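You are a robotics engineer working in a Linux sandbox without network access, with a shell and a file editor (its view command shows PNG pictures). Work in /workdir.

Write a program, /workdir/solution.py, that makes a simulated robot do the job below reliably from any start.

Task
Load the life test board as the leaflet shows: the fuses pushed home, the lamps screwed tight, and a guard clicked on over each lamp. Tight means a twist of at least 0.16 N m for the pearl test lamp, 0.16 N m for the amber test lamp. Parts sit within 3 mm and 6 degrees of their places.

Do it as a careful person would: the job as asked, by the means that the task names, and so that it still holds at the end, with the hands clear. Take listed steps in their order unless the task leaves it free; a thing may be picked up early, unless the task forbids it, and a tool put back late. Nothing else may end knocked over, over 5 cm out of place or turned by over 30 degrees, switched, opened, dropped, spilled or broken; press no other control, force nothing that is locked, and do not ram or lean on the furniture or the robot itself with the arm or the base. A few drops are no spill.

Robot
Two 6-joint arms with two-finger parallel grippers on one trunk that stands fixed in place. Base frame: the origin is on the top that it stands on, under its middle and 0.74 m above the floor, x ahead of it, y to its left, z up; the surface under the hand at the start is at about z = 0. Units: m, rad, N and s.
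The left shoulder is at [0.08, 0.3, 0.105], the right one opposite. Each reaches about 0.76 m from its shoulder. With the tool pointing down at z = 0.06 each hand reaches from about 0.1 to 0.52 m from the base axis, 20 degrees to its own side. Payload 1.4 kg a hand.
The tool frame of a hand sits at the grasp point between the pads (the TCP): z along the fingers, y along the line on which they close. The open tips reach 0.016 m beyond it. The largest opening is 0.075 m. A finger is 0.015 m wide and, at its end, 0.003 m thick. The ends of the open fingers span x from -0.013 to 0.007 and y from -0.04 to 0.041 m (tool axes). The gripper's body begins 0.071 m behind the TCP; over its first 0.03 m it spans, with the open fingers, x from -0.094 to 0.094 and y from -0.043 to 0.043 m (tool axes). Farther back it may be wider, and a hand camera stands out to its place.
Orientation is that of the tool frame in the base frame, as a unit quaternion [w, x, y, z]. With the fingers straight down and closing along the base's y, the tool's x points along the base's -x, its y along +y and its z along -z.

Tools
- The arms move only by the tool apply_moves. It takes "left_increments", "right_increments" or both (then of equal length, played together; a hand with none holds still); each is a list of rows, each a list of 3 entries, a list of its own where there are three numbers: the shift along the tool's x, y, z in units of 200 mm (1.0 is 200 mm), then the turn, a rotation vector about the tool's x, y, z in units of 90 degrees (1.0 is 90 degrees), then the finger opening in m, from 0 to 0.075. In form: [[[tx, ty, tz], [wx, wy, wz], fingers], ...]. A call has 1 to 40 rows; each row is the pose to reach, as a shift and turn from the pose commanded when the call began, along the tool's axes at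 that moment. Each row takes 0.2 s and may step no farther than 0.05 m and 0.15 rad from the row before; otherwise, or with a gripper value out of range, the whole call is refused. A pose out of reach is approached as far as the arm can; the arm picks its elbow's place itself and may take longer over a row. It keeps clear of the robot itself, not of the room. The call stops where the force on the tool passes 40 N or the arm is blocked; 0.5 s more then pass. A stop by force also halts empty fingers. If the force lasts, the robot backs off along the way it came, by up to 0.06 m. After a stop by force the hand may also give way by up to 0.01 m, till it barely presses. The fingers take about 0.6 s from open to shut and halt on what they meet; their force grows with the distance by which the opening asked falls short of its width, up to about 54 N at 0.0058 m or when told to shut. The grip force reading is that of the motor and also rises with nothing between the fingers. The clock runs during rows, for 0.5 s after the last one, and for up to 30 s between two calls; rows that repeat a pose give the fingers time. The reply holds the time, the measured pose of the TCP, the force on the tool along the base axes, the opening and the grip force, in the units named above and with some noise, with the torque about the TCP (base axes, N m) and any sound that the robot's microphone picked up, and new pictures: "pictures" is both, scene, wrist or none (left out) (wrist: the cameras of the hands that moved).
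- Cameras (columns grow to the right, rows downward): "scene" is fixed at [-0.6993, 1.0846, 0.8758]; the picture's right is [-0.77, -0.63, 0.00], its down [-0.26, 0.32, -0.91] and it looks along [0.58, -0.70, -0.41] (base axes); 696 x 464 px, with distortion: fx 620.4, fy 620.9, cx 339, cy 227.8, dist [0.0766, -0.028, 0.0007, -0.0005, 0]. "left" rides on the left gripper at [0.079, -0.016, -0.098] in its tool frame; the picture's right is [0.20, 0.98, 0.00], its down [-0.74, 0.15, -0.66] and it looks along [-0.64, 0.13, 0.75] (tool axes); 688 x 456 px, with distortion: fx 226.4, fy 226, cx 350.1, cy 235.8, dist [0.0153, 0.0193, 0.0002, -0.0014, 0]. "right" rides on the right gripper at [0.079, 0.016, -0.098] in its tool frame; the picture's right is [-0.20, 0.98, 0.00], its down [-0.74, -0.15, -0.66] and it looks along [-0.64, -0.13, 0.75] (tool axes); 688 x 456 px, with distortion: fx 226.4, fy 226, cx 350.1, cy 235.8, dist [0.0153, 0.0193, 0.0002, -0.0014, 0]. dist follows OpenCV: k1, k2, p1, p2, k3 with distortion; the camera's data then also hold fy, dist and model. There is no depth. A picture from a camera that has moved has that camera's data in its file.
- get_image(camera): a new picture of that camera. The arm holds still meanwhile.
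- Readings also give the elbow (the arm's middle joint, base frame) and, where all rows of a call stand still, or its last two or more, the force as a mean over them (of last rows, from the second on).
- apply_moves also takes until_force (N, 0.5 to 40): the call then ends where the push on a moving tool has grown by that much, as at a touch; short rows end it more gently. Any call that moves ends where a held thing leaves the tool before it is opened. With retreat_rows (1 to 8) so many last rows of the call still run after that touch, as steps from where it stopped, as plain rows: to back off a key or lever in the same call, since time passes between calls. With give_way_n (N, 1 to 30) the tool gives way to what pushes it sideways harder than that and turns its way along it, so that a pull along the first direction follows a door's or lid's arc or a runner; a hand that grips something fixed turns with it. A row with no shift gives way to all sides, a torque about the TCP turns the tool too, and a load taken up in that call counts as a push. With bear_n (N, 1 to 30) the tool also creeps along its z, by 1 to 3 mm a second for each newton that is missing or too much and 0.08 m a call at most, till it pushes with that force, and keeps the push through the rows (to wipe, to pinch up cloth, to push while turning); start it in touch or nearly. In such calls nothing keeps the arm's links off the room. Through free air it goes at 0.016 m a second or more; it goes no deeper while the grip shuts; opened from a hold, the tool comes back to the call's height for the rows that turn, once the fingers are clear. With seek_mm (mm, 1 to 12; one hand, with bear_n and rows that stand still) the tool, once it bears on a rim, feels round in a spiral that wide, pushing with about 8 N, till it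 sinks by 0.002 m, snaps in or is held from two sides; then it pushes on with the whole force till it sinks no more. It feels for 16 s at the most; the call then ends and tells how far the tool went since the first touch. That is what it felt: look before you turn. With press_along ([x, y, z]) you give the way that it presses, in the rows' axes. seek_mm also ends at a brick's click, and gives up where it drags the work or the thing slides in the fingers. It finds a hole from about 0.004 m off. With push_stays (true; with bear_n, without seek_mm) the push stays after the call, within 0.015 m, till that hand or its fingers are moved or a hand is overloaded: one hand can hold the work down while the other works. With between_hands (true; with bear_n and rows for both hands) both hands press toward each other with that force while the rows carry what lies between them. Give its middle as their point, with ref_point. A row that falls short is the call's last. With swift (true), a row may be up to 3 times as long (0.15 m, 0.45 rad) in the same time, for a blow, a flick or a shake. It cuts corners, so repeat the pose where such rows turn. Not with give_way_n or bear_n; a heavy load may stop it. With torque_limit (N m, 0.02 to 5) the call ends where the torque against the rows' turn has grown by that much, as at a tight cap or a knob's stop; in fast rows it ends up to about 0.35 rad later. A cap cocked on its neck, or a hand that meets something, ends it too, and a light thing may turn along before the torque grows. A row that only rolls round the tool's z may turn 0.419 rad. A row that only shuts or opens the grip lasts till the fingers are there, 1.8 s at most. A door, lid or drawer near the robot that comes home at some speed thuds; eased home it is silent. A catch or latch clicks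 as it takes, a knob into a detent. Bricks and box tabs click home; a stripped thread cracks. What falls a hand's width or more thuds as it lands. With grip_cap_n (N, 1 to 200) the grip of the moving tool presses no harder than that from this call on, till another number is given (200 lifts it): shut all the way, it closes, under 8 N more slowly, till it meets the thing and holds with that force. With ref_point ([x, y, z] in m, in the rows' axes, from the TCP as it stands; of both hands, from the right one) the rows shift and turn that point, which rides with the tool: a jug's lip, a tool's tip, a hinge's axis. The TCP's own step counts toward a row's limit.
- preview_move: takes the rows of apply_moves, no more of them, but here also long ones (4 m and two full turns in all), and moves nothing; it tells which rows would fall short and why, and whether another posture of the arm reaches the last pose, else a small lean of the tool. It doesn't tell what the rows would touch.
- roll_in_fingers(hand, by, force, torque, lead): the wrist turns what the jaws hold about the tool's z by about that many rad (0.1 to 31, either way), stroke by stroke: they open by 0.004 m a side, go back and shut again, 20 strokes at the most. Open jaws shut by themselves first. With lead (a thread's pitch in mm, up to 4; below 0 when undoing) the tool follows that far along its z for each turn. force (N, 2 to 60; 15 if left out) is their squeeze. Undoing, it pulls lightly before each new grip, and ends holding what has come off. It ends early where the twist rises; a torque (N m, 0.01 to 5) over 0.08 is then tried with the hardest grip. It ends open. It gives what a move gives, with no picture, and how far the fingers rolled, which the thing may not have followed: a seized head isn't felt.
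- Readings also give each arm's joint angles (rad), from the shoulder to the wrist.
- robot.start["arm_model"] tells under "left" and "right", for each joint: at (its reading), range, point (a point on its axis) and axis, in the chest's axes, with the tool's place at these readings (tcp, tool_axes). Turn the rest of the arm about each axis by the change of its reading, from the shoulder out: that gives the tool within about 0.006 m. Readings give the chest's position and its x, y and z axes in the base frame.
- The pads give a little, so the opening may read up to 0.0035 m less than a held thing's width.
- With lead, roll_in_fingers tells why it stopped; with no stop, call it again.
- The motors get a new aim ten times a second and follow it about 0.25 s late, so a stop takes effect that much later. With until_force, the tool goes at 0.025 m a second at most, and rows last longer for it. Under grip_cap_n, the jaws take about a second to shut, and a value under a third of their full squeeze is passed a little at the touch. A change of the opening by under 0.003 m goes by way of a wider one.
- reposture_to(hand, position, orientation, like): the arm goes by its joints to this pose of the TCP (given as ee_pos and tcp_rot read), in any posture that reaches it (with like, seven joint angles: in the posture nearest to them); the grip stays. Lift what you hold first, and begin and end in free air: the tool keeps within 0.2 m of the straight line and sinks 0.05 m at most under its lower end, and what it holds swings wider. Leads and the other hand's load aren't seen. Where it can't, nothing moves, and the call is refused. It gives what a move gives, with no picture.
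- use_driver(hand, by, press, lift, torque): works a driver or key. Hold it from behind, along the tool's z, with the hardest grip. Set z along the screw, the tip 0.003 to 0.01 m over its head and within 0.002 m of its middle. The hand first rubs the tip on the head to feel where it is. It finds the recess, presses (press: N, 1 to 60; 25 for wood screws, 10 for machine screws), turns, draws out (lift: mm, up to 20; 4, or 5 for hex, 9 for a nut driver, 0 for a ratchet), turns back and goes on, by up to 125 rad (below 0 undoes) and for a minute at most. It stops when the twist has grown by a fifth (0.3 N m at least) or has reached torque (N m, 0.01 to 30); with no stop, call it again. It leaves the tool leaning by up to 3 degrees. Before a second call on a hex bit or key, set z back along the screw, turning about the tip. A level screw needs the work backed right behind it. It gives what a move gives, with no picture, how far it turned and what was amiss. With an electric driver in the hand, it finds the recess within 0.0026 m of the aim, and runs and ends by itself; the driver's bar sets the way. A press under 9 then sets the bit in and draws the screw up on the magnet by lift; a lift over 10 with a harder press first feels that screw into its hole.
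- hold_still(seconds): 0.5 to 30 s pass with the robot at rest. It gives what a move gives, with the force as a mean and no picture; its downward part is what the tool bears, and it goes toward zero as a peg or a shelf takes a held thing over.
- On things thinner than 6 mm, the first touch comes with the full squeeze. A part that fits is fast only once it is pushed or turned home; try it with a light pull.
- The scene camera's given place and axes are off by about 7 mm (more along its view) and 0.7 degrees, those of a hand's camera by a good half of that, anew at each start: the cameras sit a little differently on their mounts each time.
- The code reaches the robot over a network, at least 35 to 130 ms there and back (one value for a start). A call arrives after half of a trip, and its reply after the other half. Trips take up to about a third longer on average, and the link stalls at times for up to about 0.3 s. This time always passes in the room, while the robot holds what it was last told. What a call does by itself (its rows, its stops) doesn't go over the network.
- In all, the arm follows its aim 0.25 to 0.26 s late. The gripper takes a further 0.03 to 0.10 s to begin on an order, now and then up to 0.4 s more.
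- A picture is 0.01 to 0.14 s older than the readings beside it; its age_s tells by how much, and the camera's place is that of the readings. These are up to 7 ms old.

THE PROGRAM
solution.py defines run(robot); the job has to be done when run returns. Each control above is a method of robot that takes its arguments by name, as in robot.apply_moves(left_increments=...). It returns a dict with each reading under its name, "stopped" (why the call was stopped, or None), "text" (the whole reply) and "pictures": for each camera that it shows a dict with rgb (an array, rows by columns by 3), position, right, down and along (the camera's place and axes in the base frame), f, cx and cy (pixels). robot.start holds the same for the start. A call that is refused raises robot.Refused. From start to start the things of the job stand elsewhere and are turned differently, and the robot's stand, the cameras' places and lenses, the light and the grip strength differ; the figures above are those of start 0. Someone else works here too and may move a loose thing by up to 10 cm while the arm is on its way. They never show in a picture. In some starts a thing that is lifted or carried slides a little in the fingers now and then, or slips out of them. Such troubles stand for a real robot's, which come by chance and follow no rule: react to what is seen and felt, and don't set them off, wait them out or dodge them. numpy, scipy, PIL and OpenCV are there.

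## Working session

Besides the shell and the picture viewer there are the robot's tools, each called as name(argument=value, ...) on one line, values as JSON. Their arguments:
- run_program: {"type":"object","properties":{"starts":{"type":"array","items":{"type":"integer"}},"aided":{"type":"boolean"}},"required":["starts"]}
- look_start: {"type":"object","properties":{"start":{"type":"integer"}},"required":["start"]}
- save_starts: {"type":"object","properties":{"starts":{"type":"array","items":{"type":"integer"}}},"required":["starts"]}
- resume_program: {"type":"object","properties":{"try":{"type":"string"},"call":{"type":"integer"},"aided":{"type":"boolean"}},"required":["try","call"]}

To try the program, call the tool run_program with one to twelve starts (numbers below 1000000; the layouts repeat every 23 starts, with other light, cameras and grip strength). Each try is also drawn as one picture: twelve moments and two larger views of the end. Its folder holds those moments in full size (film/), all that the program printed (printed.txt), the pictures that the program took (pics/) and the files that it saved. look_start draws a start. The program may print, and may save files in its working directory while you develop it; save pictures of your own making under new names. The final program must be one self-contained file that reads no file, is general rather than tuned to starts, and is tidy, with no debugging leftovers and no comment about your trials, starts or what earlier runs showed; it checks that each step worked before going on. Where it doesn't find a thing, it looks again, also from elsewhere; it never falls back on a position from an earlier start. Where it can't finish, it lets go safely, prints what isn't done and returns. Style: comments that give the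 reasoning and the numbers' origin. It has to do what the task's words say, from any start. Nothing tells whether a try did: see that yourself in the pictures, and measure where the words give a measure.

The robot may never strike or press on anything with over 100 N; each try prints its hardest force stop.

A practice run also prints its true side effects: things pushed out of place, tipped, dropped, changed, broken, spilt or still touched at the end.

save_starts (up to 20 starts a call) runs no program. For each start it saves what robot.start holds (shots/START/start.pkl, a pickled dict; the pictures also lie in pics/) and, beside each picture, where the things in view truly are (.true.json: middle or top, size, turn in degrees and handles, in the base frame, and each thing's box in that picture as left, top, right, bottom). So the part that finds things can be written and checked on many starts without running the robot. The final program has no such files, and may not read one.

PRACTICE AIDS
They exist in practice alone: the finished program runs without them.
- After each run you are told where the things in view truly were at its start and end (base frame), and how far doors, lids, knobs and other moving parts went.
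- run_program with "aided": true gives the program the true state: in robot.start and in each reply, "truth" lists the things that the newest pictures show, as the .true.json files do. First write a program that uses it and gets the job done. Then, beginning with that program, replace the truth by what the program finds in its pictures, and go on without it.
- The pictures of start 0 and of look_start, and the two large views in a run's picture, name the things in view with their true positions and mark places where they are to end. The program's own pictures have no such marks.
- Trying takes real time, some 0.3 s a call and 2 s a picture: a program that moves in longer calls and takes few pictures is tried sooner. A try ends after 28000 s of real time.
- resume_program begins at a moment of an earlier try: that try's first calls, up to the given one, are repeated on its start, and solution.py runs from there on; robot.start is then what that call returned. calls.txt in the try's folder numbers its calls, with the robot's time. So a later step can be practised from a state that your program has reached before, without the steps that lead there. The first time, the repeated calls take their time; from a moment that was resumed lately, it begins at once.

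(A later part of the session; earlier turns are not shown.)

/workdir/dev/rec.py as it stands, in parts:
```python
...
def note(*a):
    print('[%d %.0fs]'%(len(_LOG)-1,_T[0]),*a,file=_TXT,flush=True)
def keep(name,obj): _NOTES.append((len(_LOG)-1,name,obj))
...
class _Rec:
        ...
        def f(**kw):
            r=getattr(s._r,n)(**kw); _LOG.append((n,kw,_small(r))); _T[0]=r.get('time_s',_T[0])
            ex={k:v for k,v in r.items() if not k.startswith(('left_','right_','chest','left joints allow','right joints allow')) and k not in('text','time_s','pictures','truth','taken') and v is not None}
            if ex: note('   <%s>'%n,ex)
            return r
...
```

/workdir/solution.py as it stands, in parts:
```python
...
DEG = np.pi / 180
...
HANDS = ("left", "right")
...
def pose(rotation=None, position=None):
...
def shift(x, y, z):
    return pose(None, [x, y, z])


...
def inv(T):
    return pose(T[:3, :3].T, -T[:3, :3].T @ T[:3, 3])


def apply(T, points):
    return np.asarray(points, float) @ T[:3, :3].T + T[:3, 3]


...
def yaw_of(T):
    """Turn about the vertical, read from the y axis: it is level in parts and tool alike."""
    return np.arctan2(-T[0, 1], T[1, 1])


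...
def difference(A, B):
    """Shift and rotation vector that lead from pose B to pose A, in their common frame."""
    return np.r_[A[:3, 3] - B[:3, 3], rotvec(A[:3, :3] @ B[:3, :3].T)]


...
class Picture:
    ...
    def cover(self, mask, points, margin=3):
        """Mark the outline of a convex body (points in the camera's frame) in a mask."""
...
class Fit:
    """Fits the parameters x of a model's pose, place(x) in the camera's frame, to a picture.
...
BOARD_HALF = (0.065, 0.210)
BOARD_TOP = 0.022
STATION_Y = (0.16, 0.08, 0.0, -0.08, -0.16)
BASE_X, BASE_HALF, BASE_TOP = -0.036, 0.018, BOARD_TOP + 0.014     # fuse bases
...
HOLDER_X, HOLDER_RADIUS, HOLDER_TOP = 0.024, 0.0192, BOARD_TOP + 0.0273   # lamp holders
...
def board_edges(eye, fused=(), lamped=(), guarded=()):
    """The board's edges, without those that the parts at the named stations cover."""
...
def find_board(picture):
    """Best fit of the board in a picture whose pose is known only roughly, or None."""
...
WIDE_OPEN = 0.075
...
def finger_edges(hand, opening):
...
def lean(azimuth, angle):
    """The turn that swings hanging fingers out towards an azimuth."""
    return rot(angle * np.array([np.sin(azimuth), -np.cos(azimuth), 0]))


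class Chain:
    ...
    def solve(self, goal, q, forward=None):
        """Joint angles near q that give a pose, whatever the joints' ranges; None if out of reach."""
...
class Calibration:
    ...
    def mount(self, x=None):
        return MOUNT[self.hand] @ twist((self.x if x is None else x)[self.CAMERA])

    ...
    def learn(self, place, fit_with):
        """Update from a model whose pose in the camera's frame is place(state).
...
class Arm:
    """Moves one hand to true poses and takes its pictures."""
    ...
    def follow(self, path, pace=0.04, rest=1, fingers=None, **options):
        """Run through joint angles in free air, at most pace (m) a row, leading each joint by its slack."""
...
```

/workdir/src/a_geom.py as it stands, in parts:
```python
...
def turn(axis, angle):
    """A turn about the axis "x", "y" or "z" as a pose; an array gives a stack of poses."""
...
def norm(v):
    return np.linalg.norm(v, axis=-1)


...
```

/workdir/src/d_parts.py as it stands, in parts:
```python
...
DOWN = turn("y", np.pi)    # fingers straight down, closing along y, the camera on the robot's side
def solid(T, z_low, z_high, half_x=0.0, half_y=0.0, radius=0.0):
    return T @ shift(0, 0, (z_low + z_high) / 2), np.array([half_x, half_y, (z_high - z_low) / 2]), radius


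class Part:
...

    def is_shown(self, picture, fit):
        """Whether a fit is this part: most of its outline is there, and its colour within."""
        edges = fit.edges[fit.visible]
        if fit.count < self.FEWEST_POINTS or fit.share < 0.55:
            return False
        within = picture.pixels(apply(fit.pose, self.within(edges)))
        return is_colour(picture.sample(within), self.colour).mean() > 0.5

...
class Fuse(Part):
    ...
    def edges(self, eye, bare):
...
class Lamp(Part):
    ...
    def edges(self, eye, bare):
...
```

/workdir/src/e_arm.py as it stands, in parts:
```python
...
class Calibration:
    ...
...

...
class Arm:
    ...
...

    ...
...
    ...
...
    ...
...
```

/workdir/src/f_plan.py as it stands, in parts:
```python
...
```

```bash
    TILTS = np.array([0, 10, 18, 24, 30, 36, 42]) * DEG
    BALLS = ((0.016, 0.033), (0.045, 0.031), (0.072, 0.030))
    FEWEST_POINTS = 30

    def __str__(self):
        return self.name

    def width(self, grasp):
        return 0.018

    def opening(self, grasp):
        return 0.044

    def solids(self):
        return [solid(self.pose, 0.01, 0.07, radius=0.030), solid(self.pose, 0.09, 0.105, radius=0.012)]

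    def edges(self, eye, bare):
        """Only the black ring and knob count; the wires mirror the mat."""
        return np.vstack([rim_edge(eye, 0.0291, 0, -1, 1, DARK, 32), rim_edge(eye, 0.0291, 0.0112, 1, 1, DARK, 32),
                          rim_edge(eye, 0.0261, 0, -1, -1, DARK, 24), rim_edge(eye, 0.0261, 0.0112, 1, -1, DARK, 24),
                          rim_edge(eye, 0.0118, 0.0942, -1, 1, DARK, 20), rim_edge(eye, 0.0088, 0.1136, 1, 1, DARK, 20),
                          cone_edge(eye, (0.0291, 0), (0.0291, 0.0112), DARK, 2),
                          cone_edge(eye, (0.0088, 0.105), (0.0088, 0.1136), DARK, 3)])

    def within(self, edges):
        on_ring = edges[:, 2:3] < 0.05
        return np.where(on_ring, unit(edges[:, :3] * [1, 1, 0]) * 0.0276 + 0.0056 * UP, 0.103 * UP)

    @classmethod
    def guesses(cls, picture, cell=0.003):
        places, rgb, seen = top_view(picture, 0.006, cell)
        radius = norm(np.moveaxis(np.mgrid[-16:17, -16:17], 0, -1)) * cell
        ring, around = np.abs(radius - 0.028) < 0.004, (radius < 0.018) | (np.abs(radius - 0.043) < 0.005)
        black = (seen & is_colour(rgb, "black")).astype(np.float32)
        score = cv2.filter2D(black, -1, ring / ring.sum() - around / around.sum())
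        for _, i, j in peaks(score, 10, 12, 0.2):
            yield "black", [shift(*places[i, j, :2], cls.REST_Z)]


KINDS = (Fuse, Lamp, Guard)    # in the leaflet's order


def find_parts(picture, kind):
    """The parts of a kind that a picture shows standing as they were laid out."""
    found = []
    for colour, guesses in kind.guesses(picture):
        part, fits = kind(colour, None), []
        for guess in guesses:
            fits.append(part.fit(picture, guess, [0.015, 0.015, 0.0015, 0.01, 0.01, 0.4], (9, 6, 4, 3, 2)))
            if fits[-1].share > 0.85:
                break
        fit = max(fits, key=lambda f: f.score)
        if part.is_shown(picture, fit):
            part.pose = picture.pose @ fit.pose
            part.evidence = fit.share ** 2 * fit.count / len(fit.edges)
            part.quality = part.evidence / norm(fit.pose[:3, 3]) ** 2
            found.append(part)
    return found


E
python3 - <<'E'
s=open('/workdir/src/b_cam.py').read()
s=s.replace('''def peaks(score, count, radius):
    """The highest cells of a map, at least radius cells apart."""''','''def peaks(score, count, radius, least):
    """The highest cells of a map that reach a least value, at least radius cells apart."""''')
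s=s.replace('''        found.append((float(score[i, j]), i, j))
''','''        if score[i, j] < least:
            break
        found.append((float(score[i, j]), i, j))
''')
open('/workdir/src/b_cam.py','w').write(s)
s=open('/workdir/src/c_board.py').read()
s=s.replace("peaks(score, 3, 10)]","peaks(score, 3, 10, 250)]").replace("for value, place, yaw in sorted","for _, place, yaw in sorted").replace("if value > 250 and all(np.linalg.norm(","if all(norm(")
open('/workdir/src/c_board.py','w').write(s)

s=open('/workdir/src/e_arm.py').read()
head=s[:s.index('def lean(')]
head=head.replace('''DOWN = np.diag([-1.0, 1.0, -1.0])    # fingers straight down, closing along y
''','')
head=head.replace('''SLACK = np.array([0.009, 0.014, 0.014, 0.010, 0.012, 0.015])
''','''SLACK = np.array([0.010, 0.015, 0.015, 0.012, 0.010, 0.015])
# The joints' stiffness in N m / rad, from how far they give when the tool presses.
STIFFNESS = np.array([80.0, 80.0, 80.0, 10.0, 10.0, 10.0])
''')
learn=s[s.index('    def mount(self'):s.index('class OutOfReach')]
body='''class Chain:
    """Kinematics of one arm, sized by the robot's own model of it. All of it takes stacks.

    The joint angles used here are: the azimuth of the arm's plane, three bends in that plane (the
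    first from the vertical), the swing of the tool out of the plane, and its roll.
    """

    def __init__(self, start, hand):
        model = start["arm_model"][hand]
        chest = pose(nearest_rotation(np.array(start["chest axes"]).T), start["chest position"])
        points = apply(chest, np.array(model["point"])[JOINTS])
        axes = unit(np.array(model["axis"])[JOINTS]) @ chest[:3, :3].T
        tool = chest @ pose(nearest_rotation(np.array(model["tool_axes"]).T), model["tcp"])
        wrist = points[5] + axes[5] * ((points[4] - points[5]) @ axes[5])   # where the last two axes meet
        self.foot = points[0] * [1, 1, 0]
        self.shoulder = np.array([norm((points[1] - points[0])[:2]), points[1, 2]])
        self.lengths = norm(np.diff([points[1], points[2], points[3], wrist], axis=0))
        self.wrist = apply(inv(tool), wrist)
        q = self.solve(tool)
        signs = np.sign((self.rates(q)[3:].T * axes).sum(1))
        travel = (np.array(model["range"]).T - model["at"])[:, JOINTS]
        self.low, self.high = np.sort(q + signs * travel, axis=0)
        self.low[2] = max(self.low[2], 0.4)    # a nearly straight elbow steers badly

    def corners(self, q):
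        """Shoulder, elbow, the forearm's end and the wrist."""
        bends = np.cumsum(q[..., 1:4], -1)
        links = self.lengths[:, None] * np.stack([np.sin(bends), np.cos(bends)], -1)
        flat = self.shoulder + np.cumsum(np.insert(links, 0, 0, -2), -2)
        out, up = flat[..., 0], flat[..., 1]
        return self.foot + np.stack([out * np.cos(q[..., :1]), out * np.sin(q[..., :1]), up], -1)

    def forward(self, q):
        T = turn("z", q[..., 0]) @ turn("y", q[..., 1:4].sum(-1)) @ turn("x", q[..., 4]) @ turn("z", q[..., 5])
        T[..., :3, 3] = self.corners(q)[..., 3, :] - T[..., :3, :3] @ self.wrist
        return T

    def solve(self, T):
        """Joint angles for a pose, whatever their ranges; beyond reach the elbow comes out straight."""
        x, y, z = np.moveaxis(apply(T, self.wrist) - self.foot, -1, 0)
        azimuth = np.arctan2(y, x)
        T = turn("z", -azimuth) @ T
        pitch = np.arctan2(T[..., 0, 2], T[..., 2, 2]) % (2 * np.pi)
        T = turn("y", -pitch) @ T
        upper, fore, last = self.lengths
        out = np.hypot(x, y) - last * np.sin(pitch) - self.shoulder[0]
        up = z - last * np.cos(pitch) - self.shoulder[1]
        elbow = np.arccos(np.clip((out ** 2 + up ** 2 - upper ** 2 - fore ** 2) / (2 * upper * fore), -1, 1))
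        shoulder = np.arctan2(out, up) - np.arctan2(fore * np.sin(elbow), upper + fore * np.cos(elbow))
        return np.stack([azimuth, shoulder, elbow, pitch - shoulder - elbow,
                         np.arctan2(-T[..., 1, 2], T[..., 2, 2]), np.arctan2(-T[..., 0, 1], T[..., 0, 0])], -1)

    def rates(self, q, point=(0, 0, 0)):
        """How a point of the tool shifts, and the tool turns, with each joint."""
        T, plane = self.forward(q), turn("z", q[0]) @ turn("y", q[1:4].sum())
        points = np.vstack([self.foot, self.corners(q)[[0, 1, 2, 3, 3]]])
        axes = np.array([UP] + [plane[:3, 1]] * 3 + [plane[:3, 0], T[:3, 2]])
        return np.vstack([np.cross(axes, apply(T, point) - points).T, axes.T])

    def margin(self, q):
        """How far (rad) the joints are from their ends, and the wrist from the base's axis (0.1 per cm)."""
        wrist_out = norm((self.corners(q)[..., 3, :] - self.foot)[..., :2])
        return np.minimum(np.minimum(q - self.low, self.high - q).min(-1), 10 * (wrist_out - 0.05))


class Calibration:
    """Kalman filter for where tool and camera truly are, given the motors' readings.

    The state holds, six numbers each: the joints' zero errors, their play, the error of the arm's
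    base, that of the camera's mount, and a rest that holds only nearby (flex and load).
    Poses count in the frame in which the board was first seen, hence the wide spread of the base.
    """

    ZERO, PLAY, BASE, CAMERA, LOCAL = (slice(6 * i, 6 * i + 6) for i in range(5))
    LOCAL_SPREAD = np.array([0.0006] * 3 + [0.003] * 3)

    def __init__(self, chain, hand):
        self.chain, self.hand = chain, hand
        self.x = np.zeros(30)
        self.covariance = np.diag(np.r_[0.02, 0.02, 0.03, 0.04, 0.04, 0.05, [0.004] * 6,
                                        0.015, 0.015, 0.005, 0.012, 0.012, 0.05,
                                        MOUNT_SPREAD, self.LOCAL_SPREAD] ** 2)
        self.finger_views = self.board_views = 0

    def base(self, x=None):
        return about(self.chain.foot, twist((self.x if x is None else x)[self.BASE]))

    def tool(self, q, heading=0.0, x=None):
        """heading: the way in which each joint turned last, from -1 to 1."""
        x = self.x if x is None else x
        return self.base(x) @ self.chain.forward(q + x[self.ZERO] + x[self.PLAY] * heading) @ twist(x[self.LOCAL])

    def joints(self, tool, heading=0.0):
        x = self.x
        return self.chain.solve(inv(self.base()) @ tool @ inv(twist(x[self.LOCAL]))) - x[self.ZERO] - x[self.PLAY] * heading

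'''+learn+'''class Mishap(Exception):
    """A step did not work out; the job tidies up and tries again."""


class Arm:
    """Moves one hand to true poses and takes its pictures."""

    def __init__(self, robot, hand, readings):
        self.robot, self.hand, self.readings = robot, hand, readings
        self.side = 1 if hand == "left" else -1
        self.chain = Chain(readings, hand)
        self.calibration = Calibration(self.chain, hand)
        self.q = self.read_joints()
        self.aim = None                  # what the motors are told; unknown at first and after a stop
        self.heading = np.zeros(6)
        self.lag = np.array([-SLACK, SLACK])   # aim less reading, after turning down and up
        self.fingers = self.opening      # the opening asked for
        self.held = self.hold = None     # the part in the hand, and its pose in the tool frame

    # -- readings

    def read_joints(self):
        """Joint angles from the tool's reading, which is finer than their own."""
        w, x, y, z = self.readings[self.hand + "_tcp_rot"]
        return self.chain.solve(pose(Rotation.from_quat([x, y, z, w]).as_matrix(), self.readings[self.hand + "_ee_pos"]))

    @property
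    def opening(self):
        return self.readings[self.hand + "_grip_width"]

    @property
    def force(self):
        return np.array(self.readings[self.hand + "_ft_force"], float)

    @property
    def torque(self):
        return np.array(self.readings[self.hand + "_torque"], float)

    @property
    def tool(self):
        return self.calibration.tool(self.q, self.heading)

    @property
    def foot(self):
        return apply(self.calibration.base(), self.chain.foot)

    def call(self, control, **arguments):
        reply = getattr(self.robot, control)(**arguments)
        self.readings.update(reply)
        q = self.read_joints()
        self.heading = np.clip(self.heading + (q - self.q) / 0.006, -1, 1)
        self.calibration.forget_local(np.abs(q - self.q).max())
        self.q = q
        return reply

    def picture(self):
        picture = Picture(self.robot.get_image(camera=self.hand)["pictures"][self.hand])
        picture.q, picture.heading, picture.opening = self.q, self.heading, self.opening
        self.orient(picture)
        return picture

    def orient(self, picture):
        """Give one of this arm's pictures its pose and gripper mask by the newest calibration."""
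        mount = self.calibration.mount()
        picture.pose = self.calibration.tool(picture.q, picture.heading) @ mount
        picture.hidden[:] = 0
        for side in (1, -1):
            finger = (FINGER_BODY + [0, picture.opening / 2, 0]) * [1, side, 1]
            picture.cover(picture.hidden, apply(inv(mount), finger))
        body = [[x, y, z] for x in (-0.09, 0.008) for y in (-0.07, 0.07) for z in (-0.062, -0.11)]
        picture.cover(picture.hidden, apply(inv(mount), body))

    # -- reach

    def joints(self, tools):
        return self.calibration.joints(tools, self.heading)

    def joints_leaning(self, tools, anchor=(0, 0, 0), most=24 * DEG):
        """Joint angles for poses, each leant outward about a point of the tool as little as will do.

        High up or far out, the wrist cannot bend enough to hold the fingers straight down.
        """
        centres = shift(*np.moveaxis(apply(tools, anchor), -1, 0))
        x, y, _ = np.moveaxis(apply(tools, self.chain.wrist) - self.foot, -1, 0)
        pivots = centres @ turn("z", np.arctan2(y, x))
        leans = turn("y", -np.arange(0, most + 1e-6, 1.5 * DEG))
        q = self.joints(pivots[..., None, :, :] @ leans @ (np.linalg.inv(pivots) @ tools)[..., None, :, :])
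        least = np.minimum(self.chain.margin(q), 0.03).argmax(-1)
        return np.take_along_axis(q, least[..., None, None], -2)[..., 0, :]

    # -- moves

    def relax(self):
        """Set the aim to where the arm is. Rows count from the aim, which no reading tells."""
        try:
            self.call("reposture_to", hand=self.hand, position=self.readings[self.hand + "_ee_pos"],
                      orientation=self.readings[self.hand + "_tcp_rot"],
                      like=self.readings[self.hand + "_joint angles"])
        except self.robot.Refused as refusal:
            note("   relax refused", refusal)  #D
            pass
'''
open('/workdir/src/e_arm.py','w').write(head+body)
E
python3 - <<'E'
s=open('/workdir/src/e_arm.py').read()
s=s[:s.index('    def relax(self)')]+'''    def relax(self):
        """Set the aim to where the arm is. Rows count from the aim, which no reading tells."""
        self.aim = np.clip(self.q, self.chain.low + 0.01, self.chain.high - 0.01)
        T = self.chain.forward(self.aim)
        x, y, z, w = Rotation.from_matrix(T[:3, :3]).as_quat().tolist()
        try:
            self.call("reposture_to", hand=self.hand, position=T[:3, 3].tolist(), orientation=[w, x, y, z],
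                      like=self.readings[self.hand + "_joint angles"])
            self.aim_known = True
        except self.robot.Refused:
            note("   RELAX REFUSED", _tb.format_exc()[-300:])  #D
            self.aim_known = False

    def send(self, aims, fingers=None, **options):
        """Play joint aims as rows; gives the last reply."""
        if fingers is not None:
            self.fingers = float(np.clip(fingers, 0, WIDE_OPEN))
        aims = np.clip(aims, self.chain.low + 0.002, self.chain.high - 0.002)
        for first in range(0, len(aims), 40):
            steps = inv(self.chain.forward(self.aim)) @ self.chain.forward(aims[first:first + 40])
            rows = [[(T[:3, 3] / 0.2).tolist(), (rotvec(T) / (np.pi / 2)).tolist(), self.fingers] for T in steps]
            reply = self.call("apply_moves", **{self.hand + "_increments": rows}, **options)
            self.aim = aims[first:first + 40][-1]
            if reply["stopped"]:
                self.relax()
                if not {"torque_limit", "seek_mm"} & set(options):
                    raise Mishap(f"the {self.hand} arm was stopped: {reply['stopped']}")
                break
        return reply

    def divide(self, a, b, pace):
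        """Steps from joint angles a to b of at most pace (m), and within a row's limit of 0.15 rad."""
        speed = np.array([self.chain.rates(q) @ (b - a) for q in np.linspace(a, b, 5)])
        count = max(1, int(np.ceil(max(norm(speed[:, :3]).max() / pace, norm(speed[:, 3:]).max() / 0.14))))
        return list(np.linspace(a, b, count + 1)[1:])

    def follow(self, path, pace=0.04, pause=0, free=True, **options):
        """Run through joint angles, leading each joint by its lag, with pause rows at each.

        free: the move ends touching nothing, so that it shows how far the joints lag.
        """
        aims, q, lead = [self.aim], self.q, np.clip(self.aim - self.q, *self.lag)
        run = np.zeros(6)      # how far each joint has turned since it last reversed
        for goal in path:
            run = np.where((goal - q) * run < 0, 0, run) + goal - q
            lead = np.clip(lead + 10 * (goal - q), *self.lag)
            aims += self.divide(aims[-1], goal + lead, pace) + [goal + lead] * pause
            q = goal
        reply = self.send(aims[1:] + aims[-1:] * 2, **options)
        if free and self.aim_known:
            seen = np.clip(self.aim - self.q - self.lag, -0.01, 0.01)
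            self.lag += 0.3 * seen * np.array([run < -0.03, run > 0.03])
        return reply

    def line_to(self, goal, step=0.01):
        """Joint angles along a straight line of the tool."""
        start = self.tool
        d = difference(goal, start)
        count = int(max(norm(d[:3]) / step, norm(d[3:]) / 0.12)) + 1
        path = self.joints(np.array([moved(start, d * (i + 1) / count) for i in range(count)]))
        if self.chain.margin(path).min() < -0.03:
            raise Mishap("a pose is out of reach")
        return path

    def move(self, goal, pace=0.01, **options):
        return self.follow(self.line_to(goal, pace), pace=1.5 * pace, **options)

    def settle(self, goal, point=(0, 0, 0), tolerance=0.0007, tries=5):
        """Nudge the joints till a point of the tool is where it would be at the goal.

        A joint that has to reverse ends less surely than one that goes on, and one that stays
        put adds no error at all. So the set of joints with the least expected error is moved.
        """
        weight = np.array([1, 1, 0.4, 0.025, 0.025, 0.02])    # a degree counts as 0.4 mm, and height little
        sets = [np.array([i >> j & 1 for j in range(6)], bool) for i in range(1, 64)]
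        for _ in range(tries):
            error = weight * difference(goal @ shift(*point), self.tool @ shift(*point))
            note("      settle", -error[:3] / weight[:3] * 1e3, -error[3:] / weight[3:] / DEG, (self.aim - self.q) * 1e3)  #D
            if norm(error) < tolerance:
                return
            J = weight[:, None] * self.chain.rates(self.q, point)
            lead, best = self.aim - self.q, None
            for used in sets:
                step = np.zeros(6)
                step[used] = np.linalg.lstsq(J[:, used], error, rcond=None)[0]
                step = used * (np.clip(self.q + step, self.chain.low + SLACK, self.chain.high - SLACK) - self.q)
                doubt = used * (np.where(step * self.heading > 0, 0.0015, 0.003) + 0.15 * np.abs(step))
                cost = ((error - J @ step) ** 2).sum() + ((J * doubt) ** 2).sum()
                if best is None or cost < best[0]:
                    best = cost, used, step
            _, used, step = best
            # After a short step a joint lags less than after a long run. The others are eased off.
            middle = self.lag.mean(0)
            ahead = 0.8 * (np.where(step > 0, self.lag[1], self.lag[0]) - middle)
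            aims = self.divide(self.aim, self.q + middle + np.where(used, step + ahead, 0.6 * (lead - middle)), 0.02)
            self.send(aims + aims[-1:] * 3)

    def press(self, force, point):
        """Press straight down through a point of the tool with about that force (N), then ease off."""
        give = self.chain.rates(self.q, point)[:3].T @ (-force * UP) / STIFFNESS
        there, back = self.divide(self.aim, self.aim + give, 0.006), self.divide(self.aim + give, self.aim, 0.015)
        return self.send(there + there[-1:] * 3 + back)

    def grip(self, opening, **options):
        """The joints are eased off meanwhile, so that they don't drag on what the fingers meet."""
        aims = self.divide(self.aim, self.q + self.lag.mean(0), 0.02)
        return self.send(aims + aims[-1:] * 2, opening, **options)


'''
s=s.replace('''        self.aim = None                  # what the motors are told; unknown at first and after a stop
''','''        self.aim, self.aim_known = self.q, False      # what the motors are told
''')
open('/workdir/src/e_arm.py','w').write(s)
E
cat > src/f_plan.py <<'E'
# ---------------------------------------------------------------- keeping clear

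# The gripper as balls (x, y, z, radius in mm, tool frame), a finger's y counted from its pad.
# Body and camera are drawn some 5 mm too large, for what is known less well away from the fingers.
FINGER_BALLS = np.array([[4, 2, 14, 2], [-3, 2, 14, 2], [-10, 2, 7, 2], [4, 3, 0, 3], [-6, 3, 0, 3], [-16, 2, 0, 2],
                         [3, 4, -14, 4], [-12, 4, -14, 4], [-27, 3, -14, 3], [0, 7, -30, 8], [-20, 7, -30, 8],
                         [-38, 5, -30, 7], [-5, 13, -52, 15], [-30, 12, -52, 15], [-52, 10, -54, 13]]) / 1000
BODY_BALLS = np.array([[x, y, -90, 25] for x in (-8, -44, -78) for y in (-48, 0, 48)]
                      + [[-44, 0, -130, 40], [-44, 0, -175, 42], [85, 0, -108, 32], [40, 0, -125, 22]]) / 1000
FAR_ENOUGH = 0.025     # more clearance than this is not looked for
LEAST_MARGIN = 0.025   # rad that a joint keeps from its end, to be led past its friction


def gripper_balls(opening):
    finger = FINGER_BALLS + [0, opening / 2, 0, 0]
    return np.vstack([finger, finger * [1, -1, 1, 1], BODY_BALLS])


def rod(a, b, radius):
    z = unit(b - a)
    x = unit(np.cross([0.01, 1, 0.02], z))
    return solid(pose(np.c_[x, np.cross(z, x), z], a), 0, norm(b - a), radius=radius)


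class Space:
    """What one arm has to keep clear of, and ways through it."""

    def __init__(self, arm, solids):
        self.arm, self.solids = arm, solids

    def distance(self, points, radii):
        """From balls to the nearest solid, up to FAR_ENOUGH."""
        distance = np.full(len(points), FAR_ENOUGH)
        low, reach = points[:, 2] - radii, radii + FAR_ENOUGH
        for T, half, radius in self.solids:
            size = np.abs(T[:3, :3]) @ half + radius
            near = np.flatnonzero(low < T[2, 3] + size[2] + FAR_ENOUGH)
            near = near[np.abs(points[near, 1] - T[1, 3]) < size[1] + reach[near]]
            beyond = np.maximum(np.abs((points[near] - T[:3, 3]) @ T[:3, :3]) - half, 0)
            distance[near] = np.minimum(distance[near], norm(beyond) - radius - radii[near])
        return distance

    def clearance(self, q, balls):
        """The least distance from balls that ride with the tool to the solids, bench and upper arm."""
        points, radii = apply(self.arm.calibration.tool(q), balls[:, :3]), balls[:, 3]
        flat = self.distance(points.reshape(-1, 3), np.broadcast_to(radii, points.shape[:-1]).ravel())
        corners = apply(self.arm.calibration.base(), self.arm.chain.corners(q))
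        shoulder, upper = corners[..., :1, :], corners[..., 1:2, :] - corners[..., :1, :]
        along = np.clip(((points - shoulder) * upper).sum(-1) / (upper ** 2).sum(-1), 0, 1)
        own = norm(points - shoulder - along[..., None] * upper) - 0.035
        return np.minimum(flat.reshape(points.shape[:-1]), np.minimum(points[..., 2], own) - radii).min(-1)

    def cost(self, q, balls):
        """How awkward each of a stack of short paths is; infinite where it cannot be run."""
        margin = self.arm.chain.margin(q).min(-1)
        cost = np.full(margin.shape, np.inf)
        able = margin > LEAST_MARGIN
        if able.any():
            clearance = self.clearance(q[able], balls).min(-1)
            tight = (np.maximum(0.012 - clearance, 0) / 0.005) ** 2 + np.maximum(0.1 - margin[able], 0) / 0.1
            cost[able] = np.where(clearance > 0.002, tight, np.inf)
        return cost

    def way_out(self, tools, length=0.055):
        """Joint angles that draw the open hand back from grasps, along its fingers."""
        return self.arm.joints_leaning(tools[..., None, :, :] @ shift(0, 0, -np.linspace(0, length, 5)))

    def access(self, tools, opening, rise):
        """The cost of each grasp: the open hand comes or goes, and the shut one rises or sinks."""
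        lift = self.arm.joints(shift(0, 0, np.linspace(0, rise + 0.003, 3)) @ tools[..., None, :, :])
        cost = self.cost(lift, gripper_balls(opening - 0.012))
        able = np.isfinite(cost)
        if able.any():
            cost[able] += self.cost(self.way_out(tools[able]), gripper_balls(opening))
        # A near hand is stiffer and surer, and so is a wrist near the middle of its range.
        far = norm((tools[..., :3, 3] - self.arm.foot)[..., :2])
        return cost + (far / 0.35) ** 2 + 0.3 * lift[..., 0, 5] ** 2 + lift[..., 0, 4] ** 2

    def waypoints(self, q, anchor):
        """Postures above and beside one, each with the lowest point of the load at some height."""
        tool = self.arm.calibration.tool(q)
        low = apply(tool, anchor)
        radial = (low - self.arm.foot) * [1, 1, 0]
        out, aside = unit(radial), np.cross(UP, unit(radial))
        sideways = [0 * out, 0.04 * out, -0.04 * out, 0.05 * aside, -0.05 * aside, 0.3 * out - radial]
        heights = [z for z in (low[2] + 0.025, low[2] + 0.06, 0.12, 0.145, 0.175) if low[2] < z < 0.2] or [low[2]]
        tools = np.array([shift(x, y, z - low[2]) @ tool for x, y, _ in sideways for z in heights])
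        q = self.arm.joints_leaning(tools, anchor, 45 * DEG)
        return q[self.arm.chain.margin(q) > LEAST_MARGIN]

    def route(self, start, goal, balls):
        """Postures that lead from start to goal in straight joint moves, or None.

        A leg costs its length, and more the closer it passes things. Only the legs of the route
        that looks cheapest are examined, till that route is known throughout.
        """
        ahead = balls[(balls[:, 2] + balls[:, 3]).argmax(), :3] * [1, 0, 1]
        nodes = np.vstack([start, goal, self.waypoints(start, ahead), self.waypoints(goal, ahead)])
        lengths = norm((nodes[:, None] - nodes) * [0.35, 0.3, 0.3, 0.2, 0.2, 0.1])    # about m
        costs, known = 10 * lengths + 0.7, np.zeros(lengths.shape, bool)
        least = min(0.005, self.clearance(nodes[:2], balls).min() - 0.001)
        legs = [(0, 1)]
        while legs:
            runs = [np.linspace(nodes[i], nodes[j], int(lengths[i, j] / 0.012) + 2) for i, j in legs]
            q, cuts = np.vstack(runs), np.cumsum([len(run) for run in runs])[:-1]
            gaps = np.where(self.arm.chain.margin(q) > -0.05, self.clearance(q, balls), -1)
            for (i, j), gap in zip(legs, np.split(gaps, cuts)):
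                closeness = (((FAR_ENOUGH - gap) / 0.012) ** 2).mean() * lengths[i, j] / 0.012
                costs[i, j] = costs[j, i] = costs[i, j] + closeness if gap.min() > least else np.inf
                known[i, j] = known[j, i] = True
            total, before = dijkstra(costs, indices=0, return_predecessors=True)
            if np.isinf(total[1]):
                return None
            path = [1]
            while path[0] != 0:
                path.insert(0, before[path[0]])
            legs = [(i, j) for i, j in zip(path, path[1:]) if not known[i, j]]
            if legs and not known[0, 2]:
                legs = [(i, j) for i in (0, 1) for j in range(2, len(nodes))]
        return nodes[path[1:]]


E
cat > tmp/t.py <<'E'
exec(open('/workdir/dev/dbg.py').read())
L,N=load('010_start4')
rd=dict(L[0][2])
for h in HANDS:
    a=Arm(None,h,rd); print(a.chain.low,a.chain.high,a.chain.lengths,a.chain.wrist,a.chain.shoulder)
    D=[]
    for n,(name,kw,r) in enumerate(L):
        rd.update(r); q=a.read_joints(); j=np.array(rd[h+'_joint angles'])[JOINTS]
        D.append(np.r_[q-j,q+j,a.chain.forward(q)[:3,3]-rd[h+'_ee_pos']])
    print(np.std(D,0)*1e3)
    _,J=jacobian(lambda v:difference(a.chain.forward(v),a.chain.forward(q)),q); print(abs(J-a.chain.rates(q)).max())
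    t=time.time(); [a.tool for _ in range(100)]; print(time.time()-t)
E
python3 tmp/t.py
```

```text
[-3.0194 -1.5358  0.4    -1.2956 -1.536  -2.0596] [2.5831 2.0595 2.814  1.7762 1.5358 2.0593] [0.264  0.2522 0.074 ] [-0.044   0.     -0.1663] [0.02  0.105]
[ 904.8228    1.0203    1.0682    1.0908   28.2039 1600.4178    0.8593  562.258   424.7616  444.9092    1.1989    1.2914    0.        0.        0.    ]
1.4022312916361912e-07
0.017184972763061523
[-2.5832 -1.5359  0.4    -1.2956 -1.5358 -2.0597] [3.0193 2.0595 2.8138 1.7762 1.5359 2.0593] [0.264  0.2523 0.074 ] [-0.044  -0.0001 -0.1663] [0.02  0.105]
[  0.9937   1.1181   0.8893   0.8616   1.2338   1.3753 474.9397 539.0146 413.3052 472.0269  11.6777  79.0099   0.       0.       0.    ]
1.247952350069692e-07
0.01696467399597168
```

```bash
cd /workdir && cat > src/g_bench.py <<'E'
# ---------------------------------------------------------------- what is known of the bench

# Looks round the bench: azimuth from the arm's foot and roll (degrees, towards the arm's own side).
FIRST_LOOKS = ((-62, 0), (-25, 0), (15, 0), (60, 0))
MORE_LOOKS = ((40, -75), (0, 0), (-45, 75), (-45, 0), (35, 0), (85, 0))
PARKING = (75, 0)


class Bench:
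    """Finds board and parts, and keeps both arms calibrated against the board."""

    def __init__(self, robot):
        readings = dict(robot.start)
        self.arms = [Arm(robot, hand, readings) for hand in HANDS]
        self.board = None
        self.parts = []
        self.racks = []       # solids of the fuse strip and the lamp block
        self.bare_mat = []    # places where the mat was seen

    def seat(self, kind, station):
        return self.board @ shift(kind.SEAT[0], STATION_Y[station], kind.SEAT[1])

    def stations_with(self, kind):
        return {part.station for part in self.parts if isinstance(part, kind)} - {None}

    def space(self, arm, without=None):
        # The arms' own feet, and the camera pole with its foot between them.
        solids = [solid(shift(*each.foot), 0, 0.105, radius=0.045) for each in self.arms]
        pole = (self.arms[0].foot + self.arms[1].foot) / 2 - [arm.chain.foot[0], 0, 0]
        solids += [solid(shift(*pole), 0, 0.03, radius=0.055), solid(shift(*pole), 0, 0.6, radius=0.035)]
        for other in self.arms:
            if other is not arm:
                corners = apply(other.calibration.base(), other.chain.corners(other.q))
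                solids += [rod(a, b, 0.07) for a, b in zip(corners, corners[1:])]
                solids.append(rod(corners[3], apply(other.tool, [0, 0, -0.08]), 0.12))
        if self.board is not None:
            solids.append(solid(self.board, 0, BOARD_TOP, *BOARD_HALF))
            for y in STATION_Y:
                solids.append(solid(self.board @ shift(BASE_X, y, 0), 0, BASE_TOP, BASE_HALF, BASE_HALF))
                solids.append(solid(self.board @ shift(HOLDER_X, y, 0), 0, HOLDER_TOP, 0.018, 0.018))
        for part in self.parts:
            if part is not without and part is not arm.held:
                solids += part.solids()
        return Space(arm, solids + self.racks)

    # -- calibration

    def learn_mount(self, arm, picture):
        """The fingers are in every picture; they tell where the camera sits on the hand."""
        calibration = arm.calibration

        def fit_with(place, spread):
            starts = np.zeros((1, 6)) if calibration.finger_views else 0.004 * np.vstack([np.eye(3, 6), -np.eye(3, 6)])
            fit = max((Fit(picture, lambda eye: finger_edges(arm.hand, picture.opening), place, spread,
                           (4, 3, 2) if calibration.finger_views else (12, 8, 5, 3, 2), start, 0 * picture.hidden)
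                       for start in starts), key=lambda f: f.score)
            note("   fingers", arm.hand, fit.count, round(fit.share, 2), fit.x[:3] * 1e3)  #D
            return fit if fit.share > 0.6 else None

        if calibration.learn(lambda x: inv(calibration.mount(x)), fit_with):
            calibration.finger_views += 1

    def learn_pose(self, arm, picture, found=None):
        """Calibrate the arm against the board; found is a fit of it from a search of the picture."""
        calibration = arm.calibration
        arm.orient(picture)
        covered, hidden = [self.stations_with(kind) for kind in KINDS], picture.hidden.copy()
        for part in self.parts:
            if part is arm.held:
                part.cover(picture, hidden, arm.tool @ arm.hold)
            elif part.station is not None:
                part.cover(picture, hidden, part.pose)

        def fit_with(place, spread):
            sure = calibration.board_views >= 6
            start = difference(found.pose, place(np.zeros(6))) if found else None
            fit = Fit(picture, lambda eye: board_edges(eye, *covered), place, spread,
                      (5, 4, 3, 2) if sure or found else (10, 8, 5, 3, 2), start, hidden)
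            self.last = fit.count, round(fit.share, 2)  #D
            return fit if fit.count >= 30 and fit.share > (0.5 if sure else 0.6) else None

        before = calibration.tool(picture.q, picture.heading)  #D
        if calibration.learn(lambda x: inv(calibration.tool(picture.q, picture.heading, x) @ calibration.mount(x))
                             @ self.board, fit_with):
            calibration.board_views += 1
        arm.orient(picture)
        d = difference(calibration.tool(picture.q, picture.heading), before)  #D
        note("   board", arm.hand, self.last, d[:3] * 1e3, d[3:] / DEG)  #D

    def look(self, arm):
        picture = arm.picture()
        self.learn_pose(arm, picture)
        keep("look", dict(hand=arm.hand, pose=picture.pose, tool=arm.tool, opening=arm.opening, board=self.board, held=arm.held and (arm.held.name, arm.held.colour, arm.hold), parts=[(p.name, p.colour, p.pose, p.station) for p in self.parts]))  #D
        return picture

    def calibrate(self, arm, pictures):
        """Begin with the picture that shows most of the board; that one also fixes the frame."""
        for picture in pictures[:max(0, 4 - arm.calibration.finger_views)]:
            self.learn_mount(arm, picture)
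        first = None
        if not arm.calibration.board_views:
            fits = []
            for picture in pictures:
                arm.orient(picture)
                fit = find_board(picture)
                if fit and fit.share > 0.7 and fit.count > 100:
                    fits.append((fit, picture))
            if not fits:
                return
            fit, first = max(fits, key=lambda pair: pair[0].score)
            if self.board is None:
                # Level the board about the camera, whose place is better known than its lean.
                seen = first.pose @ fit.pose
                level = turn("z", yaw_of(seen))
                x, y, _ = first.pose[:3, 3] - apply(level, inv(fit.pose)[:3, 3])
                self.board = shift(x, y, 0) @ level
            self.learn_pose(arm, first, fit)
        for picture in sorted(pictures, key=lambda p: norm(p.pose[:3, 3] - self.board[:3, 3])):
            if picture is not first:
                self.learn_pose(arm, picture)

    # -- looking round

    def lookout(self, arm, azimuth, roll):
        """A posture 0.2 m out and up: clear above all parts, whatever the arm's error."""
        above = shift(*arm.chain.foot) @ turn("z", arm.side * azimuth * DEG) @ shift(0.2, 0, 0.2)
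        q = arm.chain.solve(above @ turn("y", -10 * DEG) @ DOWN)
        return q + [0, 0, 0, 0, 0, -arm.side * roll * DEG]

    def rise(self, arm):
        """Straight up from wherever the hand is, to the height of the lookouts."""
        tool = arm.tool
        heights = np.linspace(0, max(0.2 - tool[2, 3], 0.01), 4)[1:]
        arm.follow(arm.joints_leaning(shift(0, 0, heights) @ tool, most=45 * DEG), fingers=WIDE_OPEN)

    def look_round(self, arm, looks):
        pictures = []
        for azimuth, roll in looks:
            arm.follow([self.lookout(arm, azimuth, roll)], fingers=WIDE_OPEN)
            pictures.append(arm.picture())
        return pictures


E
python3 - <<'E'
s=open('/workdir/src/d_parts.py').read()
s=s.replace('''    def is_shown(self''','''    def cover(self, picture, mask, T):
        """Mark in a mask what the part hides at the pose T."""
        local = inv(picture.pose) @ T
        picture.cover(mask, apply(local, self.edges(inv(local)[:3, 3], True)[:, :3]), 2)

    def is_shown(self''')
s=s.replace('''    def within(self, edges):
        on_ring''','''    def cover(self, picture, mask, T):
        """A cage hides next to nothing."""

    def within(self, edges):
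        on_ring''')
open('/workdir/src/d_parts.py','w').write(s)
E
cat > dev/mk.sh <<'E'
#!/bin/bash
# dev build: all modules with the trace lines, an optional experiment, and the recorder
cd /workdir; cat src/[a-z]_*.py ${1:+dev/$1} dev/rec.py > solution.py; python3 -m py_compile solution.py; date
E
cat > dev/x3.py <<'E'
def run(robot):
    b=Bench(robot)
    for arm in b.arms:
        arm.relax(); b.rise(arm)
    for arm in b.arms:
        b.look_round(arm,FIRST_LOOKS+((40,-75),(-45,75))); arm.follow([b.lookout(arm,*PARKING)]); note(arm.lag*1e3)
E
dev/mk.sh x3.py
```

```text
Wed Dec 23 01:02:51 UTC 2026
```

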